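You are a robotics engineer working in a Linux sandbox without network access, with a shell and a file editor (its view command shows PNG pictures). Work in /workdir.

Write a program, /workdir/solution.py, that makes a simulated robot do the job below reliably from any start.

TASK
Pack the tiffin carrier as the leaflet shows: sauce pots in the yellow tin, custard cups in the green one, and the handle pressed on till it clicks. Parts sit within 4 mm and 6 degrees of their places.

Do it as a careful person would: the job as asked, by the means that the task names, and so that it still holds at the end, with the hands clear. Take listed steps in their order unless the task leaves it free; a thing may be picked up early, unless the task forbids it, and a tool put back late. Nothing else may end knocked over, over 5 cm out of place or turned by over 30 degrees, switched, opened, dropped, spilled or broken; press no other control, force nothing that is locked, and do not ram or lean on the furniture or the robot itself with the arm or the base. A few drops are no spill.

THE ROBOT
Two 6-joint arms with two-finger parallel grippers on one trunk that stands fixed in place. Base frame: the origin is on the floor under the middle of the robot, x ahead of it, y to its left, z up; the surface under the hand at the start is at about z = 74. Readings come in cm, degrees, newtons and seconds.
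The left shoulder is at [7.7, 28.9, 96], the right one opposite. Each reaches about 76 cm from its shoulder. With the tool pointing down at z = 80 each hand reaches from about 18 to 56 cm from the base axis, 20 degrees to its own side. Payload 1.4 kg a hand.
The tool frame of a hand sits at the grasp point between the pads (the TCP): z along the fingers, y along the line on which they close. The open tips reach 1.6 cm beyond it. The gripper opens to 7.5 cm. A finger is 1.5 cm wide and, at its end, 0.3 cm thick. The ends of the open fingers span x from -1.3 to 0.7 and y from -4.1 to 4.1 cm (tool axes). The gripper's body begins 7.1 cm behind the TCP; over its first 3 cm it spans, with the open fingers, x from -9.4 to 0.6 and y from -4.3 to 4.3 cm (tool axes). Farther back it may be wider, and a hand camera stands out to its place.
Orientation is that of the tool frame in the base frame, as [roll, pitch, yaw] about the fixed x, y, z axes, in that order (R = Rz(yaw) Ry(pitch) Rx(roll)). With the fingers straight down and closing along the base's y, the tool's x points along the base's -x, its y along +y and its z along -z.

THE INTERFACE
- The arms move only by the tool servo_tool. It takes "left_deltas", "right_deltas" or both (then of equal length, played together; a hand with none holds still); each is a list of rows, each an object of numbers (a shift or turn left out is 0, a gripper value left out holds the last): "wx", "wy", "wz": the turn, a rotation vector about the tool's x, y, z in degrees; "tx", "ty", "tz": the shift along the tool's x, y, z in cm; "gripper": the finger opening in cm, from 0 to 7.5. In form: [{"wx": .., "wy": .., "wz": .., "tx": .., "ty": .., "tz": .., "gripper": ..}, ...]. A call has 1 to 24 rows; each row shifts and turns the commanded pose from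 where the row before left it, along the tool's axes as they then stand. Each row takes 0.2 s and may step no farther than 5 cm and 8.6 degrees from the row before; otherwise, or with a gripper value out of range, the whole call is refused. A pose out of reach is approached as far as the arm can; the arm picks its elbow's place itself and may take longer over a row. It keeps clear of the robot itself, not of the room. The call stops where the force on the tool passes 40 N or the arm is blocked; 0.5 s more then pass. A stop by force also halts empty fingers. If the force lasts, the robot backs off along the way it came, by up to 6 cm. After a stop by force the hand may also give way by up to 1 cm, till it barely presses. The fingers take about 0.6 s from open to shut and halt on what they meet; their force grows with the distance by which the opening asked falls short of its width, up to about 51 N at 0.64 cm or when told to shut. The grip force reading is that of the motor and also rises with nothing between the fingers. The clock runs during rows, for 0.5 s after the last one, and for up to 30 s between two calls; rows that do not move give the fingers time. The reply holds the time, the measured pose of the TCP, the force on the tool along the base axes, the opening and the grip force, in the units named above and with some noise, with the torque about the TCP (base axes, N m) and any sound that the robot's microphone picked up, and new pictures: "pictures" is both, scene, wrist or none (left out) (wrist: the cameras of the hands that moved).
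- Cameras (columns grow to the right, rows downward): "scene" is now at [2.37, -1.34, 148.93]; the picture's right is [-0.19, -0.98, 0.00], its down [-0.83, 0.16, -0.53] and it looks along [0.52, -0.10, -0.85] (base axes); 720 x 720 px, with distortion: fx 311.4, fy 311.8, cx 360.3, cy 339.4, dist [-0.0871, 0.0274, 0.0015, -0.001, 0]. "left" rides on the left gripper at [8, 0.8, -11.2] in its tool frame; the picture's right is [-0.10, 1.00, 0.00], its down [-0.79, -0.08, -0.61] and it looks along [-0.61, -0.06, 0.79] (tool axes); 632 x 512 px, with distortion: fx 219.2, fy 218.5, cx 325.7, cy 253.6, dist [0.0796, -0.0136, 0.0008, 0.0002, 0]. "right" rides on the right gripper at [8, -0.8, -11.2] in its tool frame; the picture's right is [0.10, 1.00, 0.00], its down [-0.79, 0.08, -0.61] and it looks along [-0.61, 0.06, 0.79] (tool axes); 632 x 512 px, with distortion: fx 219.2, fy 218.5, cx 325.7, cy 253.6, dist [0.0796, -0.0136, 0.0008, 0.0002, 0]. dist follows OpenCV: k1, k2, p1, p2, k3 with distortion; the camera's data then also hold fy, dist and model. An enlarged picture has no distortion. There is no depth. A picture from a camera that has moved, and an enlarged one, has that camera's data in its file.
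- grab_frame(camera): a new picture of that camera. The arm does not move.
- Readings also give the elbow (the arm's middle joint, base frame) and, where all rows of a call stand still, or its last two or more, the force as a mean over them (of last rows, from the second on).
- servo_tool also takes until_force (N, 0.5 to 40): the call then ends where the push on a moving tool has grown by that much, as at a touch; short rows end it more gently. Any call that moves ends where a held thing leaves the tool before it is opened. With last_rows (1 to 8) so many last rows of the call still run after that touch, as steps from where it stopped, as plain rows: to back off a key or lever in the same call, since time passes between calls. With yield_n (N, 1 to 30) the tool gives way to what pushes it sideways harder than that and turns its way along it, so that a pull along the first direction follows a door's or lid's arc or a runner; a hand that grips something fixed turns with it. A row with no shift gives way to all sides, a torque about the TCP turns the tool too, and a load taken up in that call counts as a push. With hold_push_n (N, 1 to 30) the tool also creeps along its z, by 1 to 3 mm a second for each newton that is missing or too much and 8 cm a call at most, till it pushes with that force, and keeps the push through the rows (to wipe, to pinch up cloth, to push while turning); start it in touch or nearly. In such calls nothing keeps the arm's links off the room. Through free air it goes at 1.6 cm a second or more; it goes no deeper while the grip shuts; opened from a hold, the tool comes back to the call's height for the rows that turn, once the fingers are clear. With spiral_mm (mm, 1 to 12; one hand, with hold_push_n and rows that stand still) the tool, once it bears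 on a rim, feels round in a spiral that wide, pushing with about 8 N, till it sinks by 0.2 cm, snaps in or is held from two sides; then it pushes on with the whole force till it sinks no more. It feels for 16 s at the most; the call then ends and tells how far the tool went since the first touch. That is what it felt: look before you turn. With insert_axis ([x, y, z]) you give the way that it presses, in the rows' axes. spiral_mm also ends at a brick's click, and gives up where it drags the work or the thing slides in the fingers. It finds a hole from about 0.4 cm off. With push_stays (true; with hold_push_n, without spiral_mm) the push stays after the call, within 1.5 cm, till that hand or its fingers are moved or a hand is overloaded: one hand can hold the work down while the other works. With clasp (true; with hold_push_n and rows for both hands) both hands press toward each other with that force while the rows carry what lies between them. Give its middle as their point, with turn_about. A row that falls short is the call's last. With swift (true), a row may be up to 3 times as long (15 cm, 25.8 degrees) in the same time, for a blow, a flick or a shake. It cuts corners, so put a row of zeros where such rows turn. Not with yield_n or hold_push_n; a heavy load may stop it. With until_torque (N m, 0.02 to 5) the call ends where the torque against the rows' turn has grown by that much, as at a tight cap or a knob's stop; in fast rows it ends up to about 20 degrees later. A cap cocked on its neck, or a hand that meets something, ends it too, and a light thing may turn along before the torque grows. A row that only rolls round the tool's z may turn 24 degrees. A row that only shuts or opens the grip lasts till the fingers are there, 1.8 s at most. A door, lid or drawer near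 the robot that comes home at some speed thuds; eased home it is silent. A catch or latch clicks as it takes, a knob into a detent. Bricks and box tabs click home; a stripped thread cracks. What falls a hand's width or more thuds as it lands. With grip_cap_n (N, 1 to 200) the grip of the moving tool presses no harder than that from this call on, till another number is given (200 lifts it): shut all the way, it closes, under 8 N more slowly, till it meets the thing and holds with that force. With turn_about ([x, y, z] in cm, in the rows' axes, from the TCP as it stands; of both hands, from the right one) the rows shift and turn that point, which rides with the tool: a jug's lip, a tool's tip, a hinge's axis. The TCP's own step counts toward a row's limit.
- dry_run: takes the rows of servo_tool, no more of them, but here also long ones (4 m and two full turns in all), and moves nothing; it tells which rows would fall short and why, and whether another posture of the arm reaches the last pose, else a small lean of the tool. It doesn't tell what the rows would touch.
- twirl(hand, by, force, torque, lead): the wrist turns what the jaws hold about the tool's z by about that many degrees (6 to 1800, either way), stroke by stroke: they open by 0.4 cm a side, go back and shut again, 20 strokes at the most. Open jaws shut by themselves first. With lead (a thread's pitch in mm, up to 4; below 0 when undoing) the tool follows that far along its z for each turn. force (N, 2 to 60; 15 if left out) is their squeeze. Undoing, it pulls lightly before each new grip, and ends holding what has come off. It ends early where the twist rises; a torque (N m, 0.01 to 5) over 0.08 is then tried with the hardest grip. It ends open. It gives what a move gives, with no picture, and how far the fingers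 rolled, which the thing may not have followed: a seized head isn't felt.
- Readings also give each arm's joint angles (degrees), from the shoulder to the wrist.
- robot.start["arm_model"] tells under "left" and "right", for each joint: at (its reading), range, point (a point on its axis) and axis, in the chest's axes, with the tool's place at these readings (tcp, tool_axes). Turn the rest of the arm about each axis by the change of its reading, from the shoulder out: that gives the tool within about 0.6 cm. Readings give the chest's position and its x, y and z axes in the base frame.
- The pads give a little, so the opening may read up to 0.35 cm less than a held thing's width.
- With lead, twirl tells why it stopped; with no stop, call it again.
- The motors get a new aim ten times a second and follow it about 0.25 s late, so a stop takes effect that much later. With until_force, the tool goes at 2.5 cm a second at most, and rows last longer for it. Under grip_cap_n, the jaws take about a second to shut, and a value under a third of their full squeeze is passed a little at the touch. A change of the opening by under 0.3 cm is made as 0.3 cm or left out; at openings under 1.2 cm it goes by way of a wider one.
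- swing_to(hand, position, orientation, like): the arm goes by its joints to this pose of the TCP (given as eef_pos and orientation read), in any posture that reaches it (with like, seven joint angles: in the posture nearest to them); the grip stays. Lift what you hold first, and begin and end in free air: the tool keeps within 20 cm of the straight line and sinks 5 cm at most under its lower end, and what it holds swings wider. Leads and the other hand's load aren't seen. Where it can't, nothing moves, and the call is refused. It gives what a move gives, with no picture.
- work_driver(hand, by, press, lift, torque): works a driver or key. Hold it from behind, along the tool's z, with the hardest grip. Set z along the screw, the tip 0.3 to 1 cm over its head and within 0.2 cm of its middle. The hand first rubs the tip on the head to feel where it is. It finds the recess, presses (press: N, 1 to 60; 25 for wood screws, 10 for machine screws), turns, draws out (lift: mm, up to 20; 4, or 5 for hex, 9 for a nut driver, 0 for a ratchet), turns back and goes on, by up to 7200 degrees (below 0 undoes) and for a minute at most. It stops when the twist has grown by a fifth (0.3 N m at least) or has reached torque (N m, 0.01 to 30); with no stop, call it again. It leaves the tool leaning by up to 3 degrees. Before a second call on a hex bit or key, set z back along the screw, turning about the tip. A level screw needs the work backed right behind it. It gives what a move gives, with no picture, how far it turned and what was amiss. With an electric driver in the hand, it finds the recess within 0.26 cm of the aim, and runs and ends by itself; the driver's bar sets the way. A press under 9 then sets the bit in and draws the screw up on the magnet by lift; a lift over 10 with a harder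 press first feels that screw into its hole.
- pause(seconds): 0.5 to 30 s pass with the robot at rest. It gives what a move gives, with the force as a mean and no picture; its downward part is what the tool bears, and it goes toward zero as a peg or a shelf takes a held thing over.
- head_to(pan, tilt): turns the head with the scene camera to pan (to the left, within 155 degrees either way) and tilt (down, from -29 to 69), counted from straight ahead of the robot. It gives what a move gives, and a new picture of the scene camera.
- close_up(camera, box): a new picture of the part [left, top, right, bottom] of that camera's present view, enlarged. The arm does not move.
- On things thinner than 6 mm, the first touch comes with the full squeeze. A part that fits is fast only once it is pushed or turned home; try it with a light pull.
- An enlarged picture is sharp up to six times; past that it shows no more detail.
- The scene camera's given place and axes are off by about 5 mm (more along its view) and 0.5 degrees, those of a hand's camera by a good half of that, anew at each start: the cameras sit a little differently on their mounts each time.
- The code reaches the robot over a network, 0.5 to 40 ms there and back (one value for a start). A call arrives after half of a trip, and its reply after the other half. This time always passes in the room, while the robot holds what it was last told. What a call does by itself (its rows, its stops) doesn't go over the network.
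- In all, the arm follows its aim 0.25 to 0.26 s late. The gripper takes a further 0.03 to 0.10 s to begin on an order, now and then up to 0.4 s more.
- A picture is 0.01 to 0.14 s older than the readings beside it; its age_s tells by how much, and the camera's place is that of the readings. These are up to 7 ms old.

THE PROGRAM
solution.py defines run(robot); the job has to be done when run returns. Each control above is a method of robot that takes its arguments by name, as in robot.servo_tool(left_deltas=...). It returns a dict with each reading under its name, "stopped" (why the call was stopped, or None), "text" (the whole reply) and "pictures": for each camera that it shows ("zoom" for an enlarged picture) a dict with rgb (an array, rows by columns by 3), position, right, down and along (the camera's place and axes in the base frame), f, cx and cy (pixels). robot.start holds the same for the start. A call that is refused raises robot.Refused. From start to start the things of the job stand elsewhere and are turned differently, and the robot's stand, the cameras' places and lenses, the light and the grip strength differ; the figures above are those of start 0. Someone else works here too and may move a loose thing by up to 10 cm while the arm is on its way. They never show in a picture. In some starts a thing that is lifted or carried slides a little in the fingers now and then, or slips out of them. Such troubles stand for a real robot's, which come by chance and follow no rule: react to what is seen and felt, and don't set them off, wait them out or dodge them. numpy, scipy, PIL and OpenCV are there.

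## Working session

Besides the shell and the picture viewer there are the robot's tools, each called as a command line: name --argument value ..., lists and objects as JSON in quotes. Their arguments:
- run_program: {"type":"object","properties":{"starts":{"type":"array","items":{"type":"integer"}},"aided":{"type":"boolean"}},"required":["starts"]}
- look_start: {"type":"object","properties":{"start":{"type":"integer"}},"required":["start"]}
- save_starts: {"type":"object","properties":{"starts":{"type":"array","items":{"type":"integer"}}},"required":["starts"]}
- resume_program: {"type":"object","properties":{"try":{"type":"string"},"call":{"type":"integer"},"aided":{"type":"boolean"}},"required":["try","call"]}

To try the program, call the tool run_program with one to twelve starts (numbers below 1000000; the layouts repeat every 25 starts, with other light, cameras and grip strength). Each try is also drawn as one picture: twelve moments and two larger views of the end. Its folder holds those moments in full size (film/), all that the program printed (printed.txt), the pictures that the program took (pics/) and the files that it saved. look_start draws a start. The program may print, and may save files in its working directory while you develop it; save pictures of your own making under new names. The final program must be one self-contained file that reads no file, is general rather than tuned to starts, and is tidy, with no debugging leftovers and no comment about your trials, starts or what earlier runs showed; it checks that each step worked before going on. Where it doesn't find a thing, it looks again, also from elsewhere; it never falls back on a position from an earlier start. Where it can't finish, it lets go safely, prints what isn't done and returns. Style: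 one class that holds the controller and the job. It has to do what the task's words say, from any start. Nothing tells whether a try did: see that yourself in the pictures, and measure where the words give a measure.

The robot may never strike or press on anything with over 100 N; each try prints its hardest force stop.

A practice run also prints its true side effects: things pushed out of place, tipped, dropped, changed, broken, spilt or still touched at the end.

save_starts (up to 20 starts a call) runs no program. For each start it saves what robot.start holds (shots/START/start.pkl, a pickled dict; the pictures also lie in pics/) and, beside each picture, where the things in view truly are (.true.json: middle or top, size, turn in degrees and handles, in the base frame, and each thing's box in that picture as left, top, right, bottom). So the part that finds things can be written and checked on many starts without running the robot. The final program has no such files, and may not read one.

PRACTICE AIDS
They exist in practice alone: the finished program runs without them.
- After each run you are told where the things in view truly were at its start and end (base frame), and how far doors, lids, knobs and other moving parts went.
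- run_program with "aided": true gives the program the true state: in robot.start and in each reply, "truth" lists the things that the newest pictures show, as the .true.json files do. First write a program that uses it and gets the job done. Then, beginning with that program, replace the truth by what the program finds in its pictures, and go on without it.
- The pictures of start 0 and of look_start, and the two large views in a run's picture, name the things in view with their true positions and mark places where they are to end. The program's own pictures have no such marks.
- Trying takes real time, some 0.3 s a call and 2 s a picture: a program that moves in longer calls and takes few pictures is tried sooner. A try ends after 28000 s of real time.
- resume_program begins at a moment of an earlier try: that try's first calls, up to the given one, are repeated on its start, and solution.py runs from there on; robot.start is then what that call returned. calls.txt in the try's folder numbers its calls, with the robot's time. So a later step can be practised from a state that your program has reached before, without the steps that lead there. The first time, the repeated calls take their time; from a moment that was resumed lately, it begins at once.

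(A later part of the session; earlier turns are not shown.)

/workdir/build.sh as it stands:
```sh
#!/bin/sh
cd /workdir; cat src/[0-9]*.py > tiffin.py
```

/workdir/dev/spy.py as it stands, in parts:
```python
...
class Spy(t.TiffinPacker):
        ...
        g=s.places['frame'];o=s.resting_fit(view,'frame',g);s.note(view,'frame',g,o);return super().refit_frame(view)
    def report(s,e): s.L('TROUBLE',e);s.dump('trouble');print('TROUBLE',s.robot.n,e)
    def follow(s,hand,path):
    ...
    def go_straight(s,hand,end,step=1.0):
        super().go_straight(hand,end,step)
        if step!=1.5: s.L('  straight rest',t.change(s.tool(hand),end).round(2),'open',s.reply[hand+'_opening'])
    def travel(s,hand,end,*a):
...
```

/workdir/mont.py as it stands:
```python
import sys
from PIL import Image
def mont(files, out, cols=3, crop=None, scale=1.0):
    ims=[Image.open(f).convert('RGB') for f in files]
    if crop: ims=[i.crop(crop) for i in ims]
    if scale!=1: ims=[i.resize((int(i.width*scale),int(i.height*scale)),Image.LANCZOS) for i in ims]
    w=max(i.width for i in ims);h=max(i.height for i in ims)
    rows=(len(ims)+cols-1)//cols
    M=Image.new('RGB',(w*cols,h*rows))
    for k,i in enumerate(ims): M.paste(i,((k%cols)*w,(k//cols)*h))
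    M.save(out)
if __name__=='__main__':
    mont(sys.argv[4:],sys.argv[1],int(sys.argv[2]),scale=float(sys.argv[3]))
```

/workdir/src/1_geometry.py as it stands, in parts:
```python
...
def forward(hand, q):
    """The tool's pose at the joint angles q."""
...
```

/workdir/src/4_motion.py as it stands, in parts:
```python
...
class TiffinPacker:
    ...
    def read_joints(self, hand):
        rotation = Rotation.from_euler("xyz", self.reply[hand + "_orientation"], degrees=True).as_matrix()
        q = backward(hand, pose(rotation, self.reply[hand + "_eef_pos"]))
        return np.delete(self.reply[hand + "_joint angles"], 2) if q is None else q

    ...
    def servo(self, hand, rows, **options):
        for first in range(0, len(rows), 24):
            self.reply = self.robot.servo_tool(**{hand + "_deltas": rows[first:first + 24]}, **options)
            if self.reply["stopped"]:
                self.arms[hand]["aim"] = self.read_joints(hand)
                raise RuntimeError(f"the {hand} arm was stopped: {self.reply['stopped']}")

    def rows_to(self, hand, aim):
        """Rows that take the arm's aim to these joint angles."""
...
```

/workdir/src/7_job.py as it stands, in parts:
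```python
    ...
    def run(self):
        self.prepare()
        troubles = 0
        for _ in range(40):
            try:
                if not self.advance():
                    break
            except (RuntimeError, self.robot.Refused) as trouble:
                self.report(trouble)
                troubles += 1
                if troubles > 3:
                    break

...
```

View /tmp/m.png

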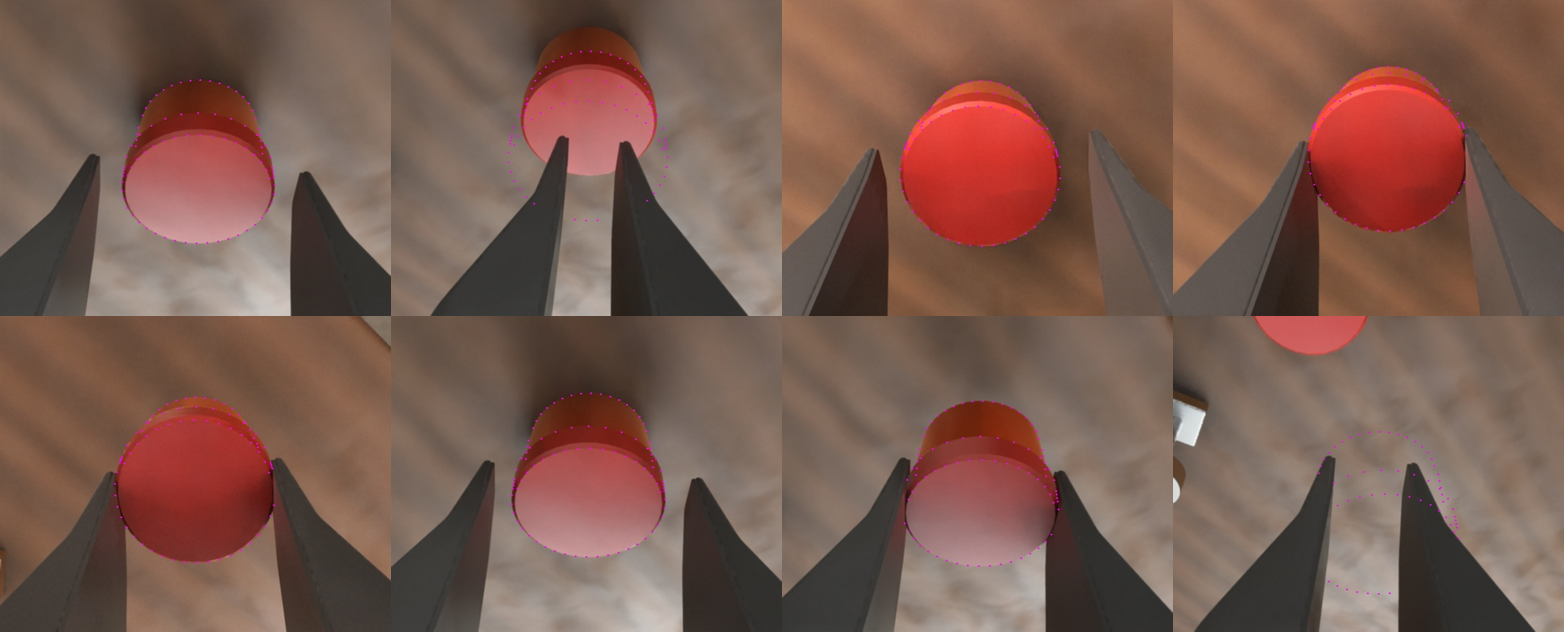

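```bash
cd /workdir && python3 - <<'E'
p='src/4_motion.py';s=open(p).read()
s=s.replace('''                self.arms[hand]["aim"] = self.read_joints(hand)
                raise''','''                self.arms[hand]["aim"] = self.read_joints(hand)
                if "left the tool" in self.reply["stopped"]:
                    self.held = None
                raise''')
open(p,'w').write(s)
p='src/7_job.py';s=open(p).read()
s=s.replace("if troubles > 3:","if troubles > 6:")
open(p,'w').write(s)
p='dev/spy.py';s=open(p).read()
s=s.replace("'open',s.reply[hand+'_opening'])","'open',s.reply[hand+'_opening'],'grip',s.reply[hand+'_finger_force'])")
s=s.replace("print('TROUBLE',s.robot.n,e)","print('T',s.robot.n,str(e)[:70])")
open(p,'w').write(s)
E
./build.sh
```

```text
(no output)
```

run_program --starts '[4,1,7]' --aided true

```text
start 4: the program ran to its end; ended at 358 s after 280 calls; force stops 0; side effects: pinto pot1 is still touched; picture: runs/018_start4/film.png
truly, at the start (base frame, cm): carrier frame middle [46.9, -10.3, 82.8], turned -89.0 degrees; blue tin middle [37.0, 9.6, 76.5], turned 168.0 degrees; yellow tin middle [31.2, -10.1, 76.5], turned 78.0 degrees; green tin middle [39.0, -29.0, 76.5], turned -90.0 degrees; sauce pot middle [54.9, 8.6, 75.4], turned -6.0 degrees; sauce pot middle [51.4, 20.6, 75.4], turned -91.0 degrees; custard cup middle [33.6, -42.6, 75.3], turned 132.0 degrees; custard cup middle [35.3, -50.8, 75.3], turned -77.0 degrees; cream lid middle [62.8, -10.5, 75.6], turned -23.0 degrees; carrier handle middle [61.2, -37.5, 75.7], turned -45.0 degrees; peg board middle [60.8, -43.3, 75.1], turned -114.0 degrees
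truly, at the end (base frame, cm): carrier frame middle [45.5, -10.2, 82.8], turned -64.0 degrees; blue tin middle [45.6, -10.3, 77.3], turned 117.0 degrees; yellow tin middle [45.7, -10.3, 81.8], turned 116.0 degrees; green tin middle [39.0, -29.0, 76.5], turned -90.0 degrees; sauce pot middle [54.9, 8.6, 75.4], turned -6.0 degrees; sauce pot middle [50.7, 20.2, 78.1], turned -92.0 degrees; custard cup middle [33.6, -42.6, 75.3], turned 132.0 degrees; custard cup middle [35.3, -50.8, 75.3], turned -77.0 degrees; cream lid middle [62.8, -10.5, 75.6], turned -23.0 degrees; carrier handle middle [61.2, -37.5, 75.7], turned -45.0 degrees; leaflet middle [81.9, -11.5, 87.3], turned -89.0 degrees
T 130 the first pot lies too askew in the fingers to be put in its place
T 152 the first pot lies too askew in the fingers to be put in its place
T 177 the first pot lies too askew in the fingers to be put in its place
T 206 the first pot lies too askew in the fingers to be put in its place
T 231 the first pot lies too askew in the fingers to be put in its place
T 255 the first pot lies too askew in the fingers to be put in its place
T 280 the first pot lies too askew in the fingers to be put in its place
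packed 2

start 1: the program ran to its end; ended at 242 s after 207 calls; force stops 0; side effects: pinto pot0 is still touched; picture: runs/018_start1/film.png
truly, at the start (base frame, cm): carrier frame middle [44.2, -7.7, 82.8], turned 178.0 degrees; blue tin middle [32.9, 12.2, 76.5], turned 17.0 degrees; yellow tin middle [52.4, 11.8, 76.5], turned 76.0 degrees; green tin middle [34.0, -24.0, 76.5], turned -90.0 degrees; sauce pot middle [50.9, 27.8, 75.4], turned 101.0 degrees; sauce pot middle [50.9, 34.9, 75.4], turned -148.0 degrees; custard cup middle [31.6, -36.2, 75.3], turned 119.0 degrees; custard cup middle [24.2, -22.9, 75.3], turned 66.0 degrees; cream lid middle [49.3, -22.2, 75.6], turned 76.0 degrees; carrier handle middle [49.0, -45.9, 75.8], turned -105.0 degrees; peg board middle [51.9, -38.2, 75.1], turned -63.0 degrees
truly, at the end (base frame, cm): carrier frame middle [42.7, -7.1, 82.8], turned 121.0 degrees; blue tin middle [42.6, -7.2, 77.3], turned -60.0 degrees; yellow tin middle [42.7, -7.3, 81.8], turned -59.0 degrees; green tin middle [34.0, -24.0, 76.5], turned -90.0 degrees; sauce pot middle [51.0, 27.0, 77.1], turned 58.0 degrees; sauce pot middle [50.9, 34.9, 75.4], turned -148.0 degrees; custard cup middle [31.6, -36.2, 75.3], turned 119.0 degrees; custard cup middle [24.2, -22.9, 75.3], turned 66.0 degrees; cream lid middle [49.3, -22.2, 75.6], turned 76.0 degrees; carrier handle middle [49.0, -45.9, 75.8], turned -105.0 degrees; leaflet middle [74.9, -4.0, 87.3], turned -84.0 degrees
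T 189 the first pot does not lie in the fingers as it should
T 192 the first pot does not lie in the fingers as it should
T 195 the first pot does not lie in the fingers as it should
T 198 the first pot does not lie in the fingers as it should
T 201 the first pot does not lie in the fingers as it should
T 204 the first pot does not lie in the fingers as it should
T 207 the first pot does not lie in the fingers as it should
packed 2

start 7: the program ran to its end; ended at 238 s after 206 calls; force stops 0; side effects: pinto pot1 is still touched; picture: runs/018_start7/film.png
truly, at the start (base frame, cm): carrier frame middle [48.0, -5.0, 82.8], turned -90.0 degrees; blue tin middle [41.9, 15.2, 76.5], turned 89.0 degrees; yellow tin middle [60.1, 35.1, 76.5], turned 147.0 degrees; green tin middle [35.1, -10.0, 76.5], turned -88.0 degrees; sauce pot middle [40.7, 41.2, 75.4], turned -179.0 degrees; sauce pot middle [33.0, 29.5, 75.4], turned -143.0 degrees; custard cup middle [38.9, -30.7, 75.3], turned -18.0 degrees; custard cup middle [48.9, -48.7, 75.3], turned -162.0 degrees; cream lid middle [51.8, -21.4, 75.6], turned 91.0 degrees; carrier handle middle [63.0, -47.8, 75.5], turned -61.0 degrees; peg board middle [62.6, -38.9, 75.1], turned -128.0 degrees
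truly, at the end (base frame, cm): carrier frame middle [47.7, -8.3, 82.8], turned -50.0 degrees; blue tin middle [47.7, -8.4, 77.3], turned 130.0 degrees; yellow tin middle [47.7, -8.3, 81.8], turned -50.0 degrees; green tin middle [35.1, -10.0, 76.5], turned -88.0 degrees; sauce pot middle [40.7, 41.2, 75.4], turned -179.0 degrees; sauce pot middle [25.6, 29.9, 84.7], turned 177.0 degrees; custard cup middle [38.9, -30.7, 75.3], turned -18.0 degrees; custard cup middle [48.9, -48.7, 75.3], turned -162.0 degrees; cream lid middle [51.8, -21.4, 75.6], turned 91.0 degrees; carrier handle middle [63.0, -47.8, 75.5], turned -61.0 degrees
T 186 the first pot lies too askew in the fingers to be put in its place
T 191 the left arm cannot reach its aim
T 192 row 13 steps farther than a row can; nothing moved
T 199 the left arm cannot reach its aim
T 200 row 1 steps farther than a row can; nothing moved
T 201 row 1 steps farther than a row can; nothing moved
T 202 row 1 steps farther than a row can; nothing moved
packed 2
```

```bash
cd /workdir && for i in 4 1 7; do echo == $i; ./lg runs/018_start$i | grep -v SURVEY | head -9; done; grep -v "  err " runs/018_start4/log.txt | awk '$1>=116 && $1<=140' | cut -c1-150;  grep -v "  err " runs/018_start1/log.txt | awk '$1>=172 && $1<=190' | cut -c1-150; grep -v "  err " runs/018_start7/log.txt | awk '$1>=172 && $1<=192' | cut -c1-150
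```

```text
== 4
 11     8s PLAN frame right grasp [ 6.8 -0.4 14.2] lean 16 direct [ 45.5 -10.7  73.9] yaw 116 cost 0.0 0.0s
 36    47s PLAN blue tin left grasp [ 0.1 -5.4  5.3] lean 40 direct [ 45.4 -10.7  74.7] yaw -64 cost 0.8 0.1s
 81   100s PACKED blue tin [-0.07 -0.08  0.75] true [([0.13, 0.05, 3.3], 0)]
 81   100s PLAN yellow tin right grasp [-0.  -0.4  3.2] lean 16 direct [ 45.4 -10.8  79.2] yaw -64 cost 0.0 0.2s
118   145s PACKED yellow tin [-0.01  0.01  5.25] true [([0.18, 0.14, 7.8], 0)]
118   145s PLAN first pot left grasp [-0.7  0.   3. ] lean 45 direct [44.3 -8.4 80. ] yaw -64 cost 0.9 1.0s
130   161s TROUBLE the first pot lies too askew in the fingers to be put in its place
141   176s PLAN first pot left grasp [-0.7  0.   3. ] lean 45 direct [44.3 -8.4 80. ] yaw -64 cost 0.9 1.0s
152   191s TROUBLE the first pot lies too askew in the fingers to be put in its place
== 1
 11    10s PLAN frame right grasp [ 6.8  0.4 14.2] lean 16 direct [42.5 -7.2 74.1] yaw 122 cost 0.0 0.1s
 39    54s PLAN blue tin left grasp [ 0.1 -5.4  5.3] lean 40 direct [42.4 -7.4 74.8] yaw 122 cost 0.8 0.1s
 83   110s PACKED blue tin [0.06 0.1  0.75] true [([-0.03, 0.14, 3.3], 0)]
 83   110s PLAN yellow tin left grasp [-0.  -0.4  3.2] lean 16 relay [32.2 10.  74.1] yaw 0 cost 0.0 0.2s
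106   146s PLAN yellow tin right grasp [-0.  -0.4  3.2] lean 16 direct [42.4 -7.5 79.3] yaw 121 cost 0.0 0.2s
174   210s PACKED yellow tin [-0.05  0.06  5.25] true [([-0.17, 0.1, 7.8], 0)]
174   210s PLAN first pot left grasp [-0.7  0.   3. ] lean 45 direct [41.  -5.3 80.1] yaw -59 cost 0.9 1.1s
189   230s TROUBLE the first pot does not lie in the fingers as it should
192   233s TROUBLE the first pot does not lie in the fingers as it should
== 7
 11     8s PLAN frame right grasp [ 6.8 -0.4 14.2] lean 16 direct [47.5 -7.9 74. ] yaw 130 cost 0.0 0.0s
 35    47s PLAN blue tin left grasp [ 0.1 -5.4  5.3] lean 40 direct [47.6 -8.1 74.8] yaw -50 cost 0.8 0.1s
 83   102s PACKED blue tin [ 0.07 -0.11  0.75] true [([0.08, -0.06, 3.3], 0)]
 83   102s PLAN yellow tin left grasp [-0.  -0.5  3.2] lean 25 relay [37.8 10.  74. ] yaw 0 cost 0.4 0.2s
110   145s PLAN yellow tin right grasp [-0.  -0.4  3.2] lean 16 direct [47.6 -8.1 79.3] yaw -50 cost 0.0 0.1s
174   210s PACKED yellow tin [ 0.03 -0.05  5.25] true [([0.0, 0.0, 7.8], 0)]
174   210s PLAN first pot left grasp [-0.7  0.   3. ] lean 45 direct [45.8 -6.1 80.1] yaw -50 cost 0.9 1.0s
186   226s TROUBLE the first pot lies too askew in the fingers to be put in its place
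191   232s TROUBLE the left arm cannot reach its aim
117   145s SURVEY missing [] table 73.95 handle [-0.  -0.8 -0.4] -0; frame [-0.1 -0.6 -0. ] 0
118   145s   fit#50 scene frame q0.75 d [-0.01 -0.   -0.01 -0.05  0.    0.08]  [-0.1 -0.6 -0. ] 0
118   145s   fit#51 scene yellow tin q0.93 d [ 0.01  0.01 -0.01  0.02  0.02 -0.02]  [-0.2 -0.5  0.1] 0
118   145s PACKED yellow tin [-0.01  0.01  5.25] true [([0.18, 0.14, 7.8], 0)]
118   145s PLAN first pot left grasp [-0.7  0.   3. ] lean 45 direct [44.3 -8.4 80. ] yaw -64 cost 0.9 1.0s
121   154s   travel left [50.6 20.1 80.5] rest [-0.3  0.2 -0.6  0.5  0.6  0.4] q [ 13.  27. 122. -16.  97.  11.]
122   154s   fit#52 hand first pot q0.69 d [ 0.05  0.01 -0.26  1.19  0.34 -0.  ] 
123   155s   settle 1 from [-0.24  0.07 -2.87  1.41  0.84 -0.04] to [ 0.02 -0.08  0.08  0.02  0.01  0.14]
124   155s   fit#53 hand first pot q0.63 d [-0.03 -0.   -0.01  0.37 -0.23 -0.  ] 
125   156s   straight rest [-0.14 -0.08 -0.03  0.01  0.51 -0.03] open 5.59 grip 0.0
126   156s   fit#54 hand first pot q0.66 d [-0.05  0.02 -0.02  0.19 -0.18 -0.  ] 
127   157s   settle 1 from [-0.18 -0.06 -0.46  0.1   0.48 -0.03] to [ 0.02  0.11 -0.   -0.19  0.1  -0.12]
129   161s   straight rest [-0.07  0.03  0.21 -0.08 -0.39 -0.07] open 4.11 grip 13.6
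130   161s   fit#55 hand first pot q0.75 d [-0.28 -0.06 -0.    0.24  0.2  -0.  ] 
130   161s TROUBLE the first pot lies too askew in the fingers to be put in its place
131   161s   fit#56 hand first pot q0.75 d [-0.   -0.    0.    0.01  0.01 -0.  ] 
132   163s   travel left [49.7 20.  80. ] rest [ 0.3  0.   0.1 -0.2 -0.5  0.2] q [ 15.  28. 125. -19.  99.  10.]
133   163s   fit#57 hand first pot q0.76 d [-0.    0.    0.    0.02 -0.01 -0.  ] 
134   164s   settle 1 from [ 0.28  0.05 -1.92 -0.21 -0.47  0.17] to [ 0.13 -0.18  0.05  0.08 -0.17 -0.35]
135   166s   straight rest [-0.57  0.24 -0.42  0.03  1.11  0.39] open 4.11 grip 13.8
137   169s   straight rest [ 0.12  0.02  0.16 -0.07 -0.    0.13] open 5.62 grip 0.1
139   176s   travel left [ 21.2  44.9 107.6] rest [ 0.2  0.3 -0.2 -0.2  0.4  0.2] q [-45. -15.  94.  82.  90.   0.]
173   210s SURVEY missing [] table 74.08 handle [ 0.  -0.7 -0.5] -1; frame [-0.4 -0.4  0.1] 0
174   210s   fit#75 scene frame q0.65 d [-0.03  0.    0.01 -0.04 -0.01 -0.04]  [-0.5 -0.4  0.1] 0
174   210s   fit#76 scene yellow tin q0.93 d [-0.02 -0.08 -0.02  0.05  0.01  0.01]  [-0.4 -0.3  0.3] 0
174   210s PACKED yellow tin [-0.05  0.06  5.25] true [([-0.17, 0.1, 7.8], 0)]
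174   210s PLAN first pot left grasp [-0.7  0.   3. ] lean 45 direct [41.  -5.3 80.1] yaw -59 cost 0.9 1.1s
177   219s   travel left [50.  27.  80.6] rest [ 0.7  0.7  0.5  0.5 -0.7  0.7] q [ 13.  37. 106.  15. 125.  46.]
178   219s   fit#77 hand first pot q0.66 d [-0.37 -0.03 -0.11  0.6   0.08  0.  ] 
179   220s   settle 1 from [ 0.37  0.59 -1.62  0.94 -0.42  0.61] to [-0.08  0.13 -0.07  0.04  0.38  0.02]
180   220s   fit#78 hand first pot q0.63 d [-0.01  0.27  0.02  0.38 -0.22  0.  ] 
181   222s   straight rest [-0.1   0.09 -0.13  0.06  0.54  0.17] open 5.66 grip 0.0
182   222s   fit#79 hand first pot q0.65 d [ 0.    0.04  0.02  0.31 -0.32  0.  ] 
186   226s   settle 4 from [-0.1   0.12 -0.52  0.19  0.42  0.26] to [ 0.47 -0.19  0.35 -0.26 -0.83  0.05]
188   230s   straight rest [ 0.13  0.02  0.12 -0.12 -0.72  0.04] open 4.06 grip 11.5
189   230s   fit#80 hand first pot q0.30 d [-0.71  0.02 -0.5   0.02  0.39  0.  ] 
189   230s TROUBLE the first pot does not lie in the fingers as it should
190   230s   fit#81 hand first pot q0.31 d [-0.7   0.03 -0.5  -0.    0.07  0.  ] 
173   210s SURVEY missing [] table 74.04 handle [ 0.1  0.1 -0.1] 0; frame [-0.2  0.1  0.1] -0
174   210s   fit#75 scene frame q0.62 d [-0.01 -0.04  0.    0.01  0.01 -0.08]  [-0.2  0.1  0.1] -0
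174   210s   fit#76 scene yellow tin q0.91 d [-0.01 -0.05  0.02  0.03  0.05  0.23]  [-0.2  0.1  0.3] 0
174   210s PACKED yellow tin [ 0.03 -0.05  5.25] true [([0.0, 0.0, 7.8], 0)]
174   210s PLAN first pot left grasp [-0.7  0.   3. ] lean 45 direct [45.8 -6.1 80.1] yaw -50 cost 0.9 1.0s
177   218s   travel left [32.5 28.9 80.6] rest [ 0.6  0.2  0.7  0.1 -1.   0.1] q [ 20.  18. 134.  34. 131.  98.]
178   218s   fit#77 hand first pot q0.70 d [-0.23 -0.05 -0.02  0.52  0.45  0.  ] 
179   219s   settle 1 from [ 0.36  0.17 -1.34  0.52 -0.55 -0.32] to [ 0.12 -0.05 -0.01  0.18 -0.25 -0.15]
180   219s   fit#78 hand first pot q0.71 d [ 0.12  0.13 -0.02  0.17 -0.18  0.  ] 
181   221s   straight rest [-0.01 -0.03  0.06 -0.27 -0.41  0.15] open 5.65 grip 0.0
182   221s   fit#79 hand first pot q0.65 d [-0.04  0.06 -0.01  0.32  0.03  0.  ] 
183   222s   settle 1 from [-0.05  0.01 -0.35 -0.12 -0.36  0.13] to [-0.15  0.05 -0.09  0.09  0.42  0.08]
185   226s   straight rest [-0.16  0.05 -0.16  0.17  0.27 -0.22] open 4.08 grip 13.4
186   226s   fit#80 hand first pot q0.71 d [ 0.06 -0.25  0.14  0.03  0.18  0.  ] 
186   226s TROUBLE the first pot lies too askew in the fingers to be put in its place
187   226s   fit#81 hand first pot q0.71 d [ 0.   -0.01  0.   -0.01 -0.01  0.  ] 
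190   232s   travel left [34.  24.4 80. ] rest [   5.3   -3.4   -3.6   -1.3   -0.9 -136.3] q [ 24.  -9. 154.  18. 128.  64.]
191   232s   fit#82 hand first pot q0.70 d [-0.02  0.01  0.    0.06  0.09 -0.  ] 
191   232s TROUBLE the left arm cannot reach its aim
192   232s   fit#83 hand first pot q0.72 d [-0.   -0.    0.    0.01  0.01 -0.  ] 
192   232s TROUBLE row 13 steps farther than a row can; nothing moved
```

```bash
cd /workdir && python3 mont.py /tmp/m.png 4 0.62 runs/018_start1/f077.jpg runs/018_start1/f079.jpg runs/018_start1/f080.jpg runs/018_start7/f080.jpg; python3 - <<'E'
import pickle,numpy as np
np.set_printoptions(precision=1,suppress=True,linewidth=200)
for m in pickle.load(open('/workdir/runs/018_start7/moves.pkl','rb')):
    if m[0]==190: print(m[4]);print(m[5][::2]);print(m[6])
E
```

```text
(array([ 18.9,  16.9, 132.6,  33.7, 133.2,  97.4]), array([-1., -1., -1.,  1.,  1.,  1.]), array([ 19.4,  18.3, 133.8,  32.9, 132.3,  97.8]))
[[ 19.4  15.9 132.9  36.2 132.3  97.8]
 [ 19.4  11.5 130.5  42.9 132.3  97.8]
 [ 19.6  11.1 131.3  42.1 132.3  97.1]
 [ 20.1   9.7 133.3  39.9 132.4  95. ]
 [ 21.    7.4 136.7  36.4 132.4  91.4]
 [ 22.1   4.  141.2  31.5 132.2  85.9]
 [ 23.1  -0.8 146.5  25.8 131.2  77.8]
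 [ 23.6  -7.1 152.2  19.6 128.8  66.8]
 [ 22.6 -14.8 157.7  13.8 123.7  52.5]
 [ 19.1 -23.1 162.1  10.  114.7  35.6]
 [ 12.6 -29.7 164.6   8.7 101.2  17.1]
 [  3.9 -31.8 164.5   9.4  84.7  -2. ]
 [ -4.2 -28.3 162.   11.6  68.9 -21.1]
 [ -9.6 -21.3 157.3  16.2  56.7 -39.5]
 [-12.1 -13.3 151.2  22.8  49.  -56.2]
 [-12.4  -6.1 144.4  30.4  44.8 -70.1]
 [-11.5  -0.1 137.8  37.8  43.  -80.7]
 [-10.3   4.5 131.8  44.2  42.5 -88.3]
 [ -9.2   8.  126.6  49.4  42.5 -93.6]
 [ -8.3  10.4 122.7  53.3  42.7 -97. ]
 [ -7.8  11.8 120.3  55.7  42.8 -98.9]
 [ -7.6  12.2 119.5  56.5  42.9 -99.5]
 [ -7.6  15.3 122.5  50.3  42.9 -99.5]
 [ -7.6  19.1 125.   44.1  42.9 -99.5]
 [ -7.6  23.3 126.8  38.   42.9 -99.5]]
(array([  -7.4,   23.1,  127.6,   37. ,   43.8, -100.9]), array([ 1.,  1.,  1., -1.,  1., -1.]), array([ 23.7,  -9. , 153.9,  18. , 128.4,  64.2]))
```

View /tmp/m.png

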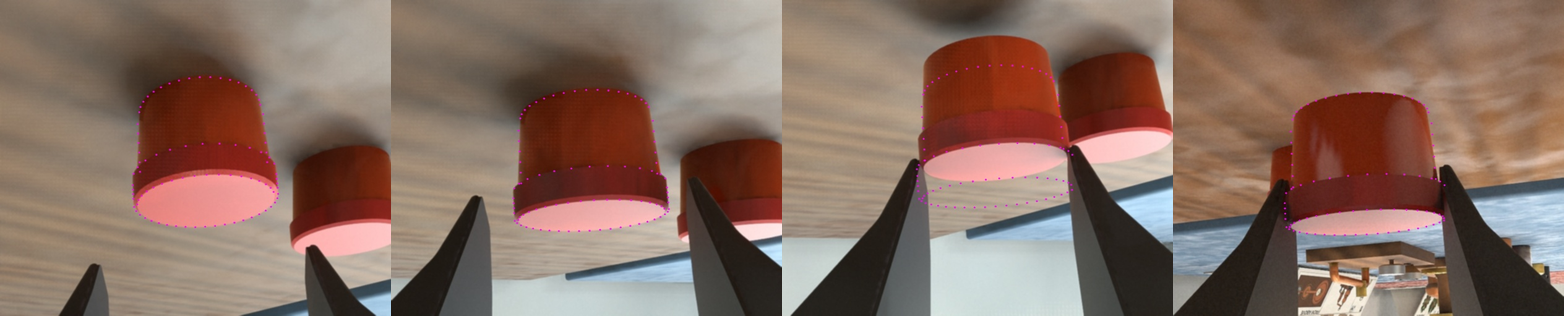

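```bash
cd /workdir && cat > dev/m1.py <<'E'
from dbg import *
import glob
import matplotlib; matplotlib.use('Agg')
E
python3 -c "import matplotlib" ; cat > dev/m1.py <<'E'
from dbg import *
import glob
D=[]
for f in sorted(glob.glob(sys.argv[1]+'/moves.pkl')):
    for n,hand,held,L,(a0,w0,r0),path,(a1,w1,r1) in pickle.load(open(f,'rb')):
        if abs(r1-path[-1]).max()>6: continue
        D.append((f,n,hand,held,L,a0,w0,r0,path[-1],a1,w1,r1))
for d in D:
    if d[0].endswith(sys.argv[2]+'/moves.pkl') and int(sys.argv[3])<=d[1]<=int(sys.argv[4]):
        f,n,hand,held,L,a0,w0,r0,tg,a1,w1,r1=d
        print(n,hand[0],held,L,'want',tg-r0,'got',r1-r0,'daim',a1-a0,'lead',a1-r1)
E
python3 dev/m1.py 'runs/018*' start1 177 188; python3 dev/m1.py 'runs/018*' start1 136 160
```

```text
177 l None 26 want [ 58.09  51.59  11.1  -67.26  35.32  46.58] got [ 58.92  51.35  12.47 -67.52  34.84  47.1 ] daim [ 58.79  52.97  13.1  -69.11  35.32  46.58] lead [ 0.5   1.43 -0.04 -0.96  1.16  0.51]
179 l None 2 want [-0.48  2.8   0.12 -3.39  0.95 -0.45] got [-0.31  2.74  0.21 -3.7   1.06 -0.31] daim [-1.18  2.8   0.12 -3.39  0.95 -1.45] lead [-0.37  1.49 -0.13 -0.65  1.05 -0.63]
181 l None 3 want [-0.36  1.63  0.42 -1.82  0.13 -0.19] got [-0.27  1.39  0.75 -2.52  0.14 -0.31] daim [-0.36  1.63  0.42 -1.82  0.13 -0.19] lead [-0.46  1.73 -0.46  0.05  1.04 -0.51]
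183 l None 1 want [-0.06  0.82 -0.15 -0.13  0.18  0.15] got [-0.1   1.06 -0.91  0.09  0.18  0.21] daim [-0.06  0.82 -2.15 -0.13  0.18  1.15] lead [-0.42  1.49 -1.7  -0.17  1.04  0.43]
184 l None 1 want [ 0.04 -0.25  0.76 -0.22 -0.   -0.06] got [-0.02 -0.17  0.9  -0.07  0.01  0.11] daim [ 0.   -2.45  2.76 -0.22  0.    0.  ] lead [-0.4  -0.79  0.16 -0.32  1.03  0.32]
185 l None 1 want [ 0.06 -0.08 -0.14 -0.15 -0.01 -0.17] got [ 0.03  0.17 -0.68 -0.03  0.1  -0.1 ] daim [ 0.   -0.08 -2.14 -0.15  0.   -1.17] lead [-0.43 -1.04 -1.29 -0.43  0.93 -0.74]
186 l None 1 want [ 0.03 -0.25  0.54 -0.12 -0.11 -0.07] got [-0.07 -0.19  1.2  -0.09 -0.11 -0.26] daim [ 0.   -0.25  2.54 -0.12 -1.41 -0.07] lead [-0.36 -1.1   0.05 -0.46 -0.36 -0.55]
188 l first pot 6 want [-0.   -4.33 -0.95  5.28  0.    0.  ] got [ 0.04 -4.06 -1.38  6.19 -0.04  0.02] daim [-0.   -4.33 -2.95  7.13  0.    0.  ] lead [-0.36 -1.32 -1.58  0.62 -0.24 -0.46]
138 r yellow tin 1 want [ 0.14 -0.25  0.09 -0.23 -0.04 -0.05] got [ 0.31 -0.06 -0.19 -0.35  0.03  0.21] daim [ 0.84 -0.25  0.   -2.08  0.    0.  ] lead [ 0.3  -2.33 -1.02 -1.13  0.57  0.51]
139 r yellow tin 1 want [-0.17 -0.19  0.28  0.11 -0.07 -0.26] got [-0.35 -0.16  0.05  0.91 -0.03 -0.25] daim [-0.87 -0.19  2.28  1.96  0.   -1.26] lead [-0.23 -2.36  1.22 -0.08  0.59 -0.5 ]
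140 r yellow tin 1 want [ 0.17 -0.03  0.23 -0.8  -0.04 -0.01] got [ 0.31 -0.08  0.37 -1.29  0.04 -0.08] daim [ 0.87 -0.03  0.23 -2.65  0.   -0.01] lead [ 0.34 -2.31  1.08 -1.43  0.56 -0.44]
141 r yellow tin 1 want [-0.14  0.05 -0.13  0.5  -0.07  0.06] got [-0.28  0.04 -0.13  0.89  0.02 -0.09] daim [-0.84  0.   -2.13  2.35  0.    0.  ] lead [-0.22 -2.35 -0.92  0.02  0.54 -0.35]
145 r yellow tin 1 want [ 0.17 -0.02  0.04 -0.4  -0.04  0.14] got [ 0.29 -0.25 -0.06 -0.79 -0.03  0.1 ] daim [ 0.87 -0.02  0.   -2.25  0.    1.14] lead [ 0.36 -2.11 -0.86 -1.44  0.57  0.68]
146 r yellow tin 1 want [-0.12  0.23  0.1   0.39 -0.02  0.03] got [-0.3   0.1   0.02  0.99 -0.01  0.18] daim [-0.82  2.32  2.1   2.24  0.    0.03] lead [-0.16  0.11  1.22 -0.19  0.57  0.54]
147 r yellow tin 1 want [ 0.18  0.13  0.09 -0.6  -0.01 -0.15] got [ 0.35  0.07  0.1  -0.68  0.07 -0.04] daim [ 0.88  0.13  0.09 -2.45  0.   -1.15] lead [ 0.37  0.16  1.21 -1.96  0.51 -0.57]
148 r yellow tin 1 want [-0.17  0.06 -0.01  0.08 -0.08 -0.1 ] got [-0.33 -0.01  0.1  -0.59 -0.05 -0.12] daim [-0.87  0.06  0.    0.    0.   -0.1 ] lead [-0.16  0.24  1.11 -1.37  0.56 -0.55]
152 r yellow tin 1 want [ 0.17  0.2  -0.15  0.77 -0.08 -0.02] got [ 0.28  0.03 -0.06  0.83  0.01 -0.13] daim [ 0.87  0.2  -2.15  2.62  0.   -0.02] lead [ 0.42  0.41 -0.98  0.42  0.56 -0.44]
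153 r yellow tin 1 want [-0.11  0.17 -0.09 -0.06 -0.08  0.1 ] got [-0.25  0.06 -0.11  0.35  0.05  0.14] daim [-0.81  0.17 -0.09  0.    0.    1.1 ] lead [-0.13  0.52 -0.97  0.07  0.51  0.52]
154 r yellow tin 1 want [ 0.14  0.11  0.02 -0.41 -0.13 -0.04] got [ 0.28  0.14 -0.26 -0.96 -0.35 -0.01] daim [ 0.84  0.11  0.   -2.26 -1.43  0.  ] lead [ 0.43  0.5  -0.71 -1.23 -0.57  0.53]
155 r yellow tin 1 want [-0.14 -0.02  0.28  0.55  0.22 -0.03] got [-0.28 -0.09  0.44  1.14  0.27  0.01] daim [-0.84  0.    2.28  2.4   1.52  0.  ] lead [-0.13  0.59  1.14  0.04  0.67  0.52]
159 r yellow tin 1 want [ 0.17 -0.03 -0.01 -0.73  0.01 -0.  ] got [ 0.32  0.05 -0.01 -1.04  0.16  0.03] daim [ 0.87  0.    0.   -2.58  0.01  0.  ] lead [ 0.41  0.54  1.15 -1.51  0.52  0.49]
160 r yellow tin 1 want [-0.15 -0.08  0.    0.31 -0.15 -0.03] got [-0.3   0.02  0.08  0.61 -0.25  0.09] daim [-0.85  0.    0.    2.16 -1.45  0.  ] lead [-0.14  0.52  1.08  0.04 -0.68  0.4 ]Traceback (most recent call last):
  File "<string>", line 1, in <module>
    import matplotlib
ModuleNotFoundError: No module named 'matplotlib'
```

```bash
cd /workdir && cat > dev/m2.py <<'E'
from dbg import *
import glob
D=[]
for f in sorted(glob.glob('runs/0[1-9]*/moves.pkl')):
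    for n,hand,held,L,(a0,w0,r0),path,(a1,w1,r1) in pickle.load(open(f,'rb')):
        if abs(r1-path[-1]).max()>6: continue
        prev=path[-4] if L>=4 else r0
        ok=((path[-1]-prev)*w1>.3)&((r1-r0)*w1>.3)|((path[-1]-prev)*w1>1.5)
        D.append((f+hand,held,r1,a1-r1,w1,ok,hand))
def lever(hand,q):
    # torque per unit weight at the tcp, for each joint
    p=t.forward(hand,q)[2,3];return np.array([(p-t.forward(hand,q+e)[2,3])*57.3/100 for e in np.eye(6)])
for j in range(6):
    A=[];b=[];g=[]
    for f,held,q,lead,w,ok,hand in D:
        if not ok[j]: continue
        s=np.sin(np.radians([q[1],q[1]+q[2]-13.79]));lv=lever(hand,q)[j]
        heavy=held=='blue tin';tin=held in('yellow tin','green tin','frame')
        A.append([1,w[j],lv,w[j]*abs(lv),heavy*lv,tin*lv]);b.append(lead[j]);g.append(f)
    A=np.array(A);b=np.array(b);g=np.array(g)
    x=np.linalg.lstsq(A.T@A+1e-3*np.eye(6),A.T@b,rcond=None)[0];r=b-A@x
    print(j+1,len(b),x,'rms %.2f'%r.std(),'lv range',A[:,2].min().round(2),A[:,2].max().round(2))
    for k in np.unique(g):
        m=g==k
        if m.sum()>8:
            y=np.linalg.lstsq(A[m][:,:4].T@A[m][:,:4]+1e-2*np.eye(4),A[m][:,:4].T@r[m],rcond=None)[0];print('     ',k[5:15]+k[-5:],y,'%.2f'%(r[m]-A[m][:,:4]@y).std()) if j in(1,2,3) else 0
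E
python3 dev/m2.py
```

```text
1 79 [-0.07  0.46  0.    0.    0.    0.  ] rms 0.23 lv range 0.0 0.0
2 264 [ 0.2   0.32 -1.09  2.48 -1.73 -1.26] rms 0.38 lv range 0.19 0.56
      017_start4lleft [ 1.82  0.93 -5.48 -1.6 ] 0.52
      017_start4right [ 0.31  0.33 -0.96 -0.87] 0.35
      018_start1lleft [-0.09 -0.11  1.35  0.2 ] 0.24
      018_start1right [-0.44 -0.12  1.01  0.44] 0.27
      018_start4lleft [-0.22  0.24  0.53 -0.75] 0.19
      018_start4right [ 0.08  0.12 -0.4  -0.35] 0.23
      018_start7lleft [-0.25 -0.43  1.03  0.95] 0.30
      018_start7right [ 0.14 -0.05 -0.49  0.29] 0.17
3 284 [-0.61  0.36  2.73  2.36 -3.59 -1.54] rms 0.87 lv range 0.12 0.38
      017_start4lleft [-4.61  0.91 25.56 -4.34] 1.74
      017_start4right [-1.28 -0.07  5.83  0.7 ] 0.64
      018_start1lleft [-1.73  0.41  3.9  -1.11] 0.50
      018_start1right [-0.37 -0.29  1.17  1.43] 0.36
      018_start4lleft [-0.19 -1.1   0.43  2.97] 0.26
      018_start4right [ 0.55 -0.52 -2.48  2.13] 0.27
      018_start7lleft [-0.41  0.42 -0.54 -0.44] 0.47
      018_start7right [-0.25 -0.32  0.64  0.96] 0.33
4 326 [ -0.24   0.72  -0.89   2.17 -15.84 -12.89] rms 0.52 lv range -0.02 0.14
      017_start4lleft [-0.34 -0.21 -6.53  0.03] 0.89
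      017_start4right [-0.11  0.05 -2.71  3.06] 0.46
      018_start1lleft [ 0.39 -0.08 -2.2   1.48] 0.36
      018_start1right [-0.15  0.02 -1.96  0.34] 0.36
      018_start4lleft [ 0.33 -0.25 -2.74  1.56] 0.36
      018_start4right [-0.03 -0.08  0.88  1.4 ] 0.39
      018_start7lleft [ 0.42  0.03 -0.11  1.16] 0.46
      018_start7right [0.2  0.03 0.14 0.59] 0.30
5 60 [  0.04   0.94  -5.24  -3.93 -10.18 -14.5 ] rms 0.57 lv range -0.08 0.08
6 71 [-0.07  0.65 -2.46 -5.09  1.15 -0.32] rms 0.33 lv range -0.0 0.0
```

```bash
cd /workdir && python3 dev/m1.py 'runs/017*' start4 251 267; python3 dev/m1.py 'runs/017*' start4 174 195
```

```text
253 l None 3 want [ 0.3  -0.61  8.06 -4.27 -1.3   0.34] got [ 0.06 -0.82  9.89 -4.65 -1.13  0.2 ] daim [ 0.3  -3.03 10.06 -4.27 -2.6   1.34] lead [ 0.94 -3.22  5.43 -2.65 -0.85  0.88]
254 l None 1 want [ 0.24  0.21 -1.83  0.38 -0.17  0.14] got [ 0.23 -0.12 -1.59  0.71 -0.46  0.17] daim [ 0.24  2.63 -3.83  2.23 -0.17  0.14] lead [ 0.95 -0.47  3.19 -1.13 -0.56  0.85]
256 l None 4 want [ 0.3   1.93  1.26 -3.29  0.96 -0.36] got [ 0.23  1.72  1.13 -3.34  0.89 -0.63] daim [ 0.3   1.93  3.26 -5.14  2.26 -1.36] lead [ 1.02 -0.27  5.32 -2.93  0.81  0.12]
258 l None 1 want [ 0.15  0.61  0.45 -0.75  0.44  0.32] got [ 0.09  0.88  0.71 -0.93  0.39  0.44] daim [ 0.15  0.61  0.45 -0.75  0.44  1.32] lead [ 1.08 -0.54  5.06 -2.75  0.86  1.  ]
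259 l None 1 want [ 0.06 -0.27 -0.26  0.18  0.05 -0.12] got [ 0.36 -0.16 -1.85  1.11  0.28 -0.03] daim [ 0.06 -2.7  -2.26  2.03  0.05 -1.12] lead [ 0.78 -3.08  4.65 -1.84  0.63 -0.09]
260 l None 1 want [-0.3  -0.11  1.59 -0.93 -0.23 -0.09] got [-0.35  0.08  3.64 -2.12 -0.31 -0.3 ] daim [-1.   -0.11  3.59 -2.78 -1.53 -0.09] lead [ 0.13 -3.27  4.6  -2.5  -0.59  0.12]
261 l None 1 want [ 0.05 -0.19 -2.05  1.19  0.08  0.21] got [-0.02 -0.29 -3.79  2.13  0.01  0.11] daim [ 0.   -0.19 -4.05  3.04  0.    1.21] lead [ 0.15 -3.17  4.34 -1.59 -0.6   1.22]
263 l second pot 6 want [-0.   -1.84 -3.26  5.1   0.    0.  ] got [-0.02 -1.65 -1.28  3.85  0.03 -0.04] daim [-0.   -1.84 -3.26  5.1   0.    0.  ] lead [ 0.19 -3.64  3.22 -1.42 -0.46  0.83]
267 l second pot 59 want [  9.47 -24.59  45.   -16.88 -17.09 189.07] got [  9.55 -26.69  47.84 -18.69 -16.34 188.92] daim [ 10.17 -22.59  47.   -18.73 -17.09 189.07] lead [ 0.81  0.47  2.38 -1.45 -1.21  0.98]
174 l None 26 want [ 51.53  68.27 -27.71 -21.97  -2.4   67.15] got [ 51.6   68.09 -27.04 -22.82  -2.23  67.33] daim [ 52.23  69.65 -27.71 -23.82  -2.4   68.15] lead [ 0.57  1.37 -0.83 -0.54 -0.44  0.76]
176 l None 2 want [-0.31  2.06  1.16 -2.63 -0.11 -0.22] got [-0.28  2.17  1.74 -2.66 -0.12 -0.02] daim [-1.01  2.06  3.16 -2.63 -0.11 -1.22] lead [-0.15  1.26  0.59 -0.51 -0.43 -0.43]
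177 l None 1 want [-0.02 -0.11 -0.58  0.03  0.01 -0.19] got [ 0.   -0.15 -0.84 -0.13  0.07 -0.06] daim [-0.02 -2.45 -2.58  0.    0.   -0.19] lead [-0.17 -1.05 -1.15 -0.38 -0.5  -0.56]
178 l None 1 want [-0.03  0.04  0.26  0.16 -0.06 -0.13] got [-0.04 -0.07  0.49  1.01 -0.04 -0.19] daim [-0.03  0.    2.26  2.01 -0.06 -0.13] lead [-0.16 -0.98  0.61  0.62 -0.52 -0.5 ]
179 l None 1 want [ 0.02  0.1  -0.24 -0.85 -0.02  0.06] got [-0.06  0.06  0.08 -1.93 -0.13 -0.19] daim [ 0.    2.44 -2.24 -2.7  -0.02  0.  ] lead [-0.1   1.4  -1.71 -0.15 -0.41 -0.31]
181 l None 3 want [-0.27  1.39  0.74 -1.44  0.09  0.15] got [-0.02  1.36  0.3  -1.04  0.06  0.16] daim [-0.27  1.39  2.74 -1.44  0.    1.15] lead [-0.35  1.43  0.74 -0.55 -0.47  0.68]
183 l None 1 want [-0.29  0.5   0.65 -0.94  0.04 -0.  ] got [-0.24  0.62  0.56 -0.75 -0.02  0.35] daim [-0.29  0.5   0.65 -0.94  0.    0.  ] lead [-0.41  1.31  0.82 -0.74 -0.44  0.33]
185 l first pot 6 want [-0.   -2.73 -1.99  4.72  0.    0.  ] got [ 0.06 -1.72 -2.68  5.78  0.05  0.1 ] daim [-0.   -5.09 -3.99  6.57  0.    0.  ] lead [-0.4  -2.16 -0.69  0.32 -0.4   0.29]
187 l first pot 19 want [ 37.25 -15.61  25.59 -10.3   -0.68  22.2 ] got [ 37.17 -16.14  26.37 -11.38  -0.82  22.2 ] daim [ 37.95 -15.61  27.59 -12.15  -0.68  22.2 ] lead [ 0.38 -1.63  0.53 -0.45 -0.26  0.29]
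189 l first pot 2 want [ 0.11  2.71  0.46 -2.3   0.18  0.03] got [ 0.09  2.14  0.57 -2.22  0.91  0.07] daim [ 0.11  4.89  0.46 -2.3   1.48  0.03] lead [ 0.39  1.13  0.42 -0.52  0.31  0.25]
190 l first pot 1 want [ 0.02  0.57 -0.11 -0.07 -0.72 -0.04] got [ 0.01  0.52 -0.41 -0.31 -0.7   0.01] daim [ 0.02  0.57 -2.11 -0.07 -2.02  0.  ] lead [ 0.4   1.18 -1.29 -0.29 -1.01  0.23]
191 l first pot 1 want [ 0.01  0.05  0.3   0.23 -0.02 -0.06] got [ 0.04  0.26  0.13  1.41 -0.18  0.03] daim [ 0.01  0.05  2.3   2.08 -0.02  0.  ] lead [ 0.38  0.97  0.88  0.38 -0.85  0.2 ]
192 l first pot 1 want [-0.03 -0.2   0.17 -1.18  0.16 -0.09] got [-0.02 -0.32  0.92 -2.6   0.28  0.  ] daim [ 0.   -2.41  0.17 -3.03  1.46  0.  ] lead [ 0.39 -1.12  0.13 -0.05  0.33  0.2 ]
193 l first pot 3 want [-0.01  1.64 -0.09 -0.78 -0.12 -0.09] got [ 0.05  0.44 -0.2  -0.54 -0.2  -0.04] daim [ 0.    3.85  0.   -0.78 -1.42  0.  ] lead [ 0.35  2.29  0.33 -0.28 -0.88  0.24]
195 l None 5 want [ 0.   -3.17 -1.9   5.06  0.    0.  ] got [-0.09 -1.39 -3.03  6.52 -0.08 -0.02] daim [ 0.   -5.37 -3.9   6.91  0.    0.  ] lead [ 0.46 -1.66 -0.68  0.33 -0.61  0.28]
```

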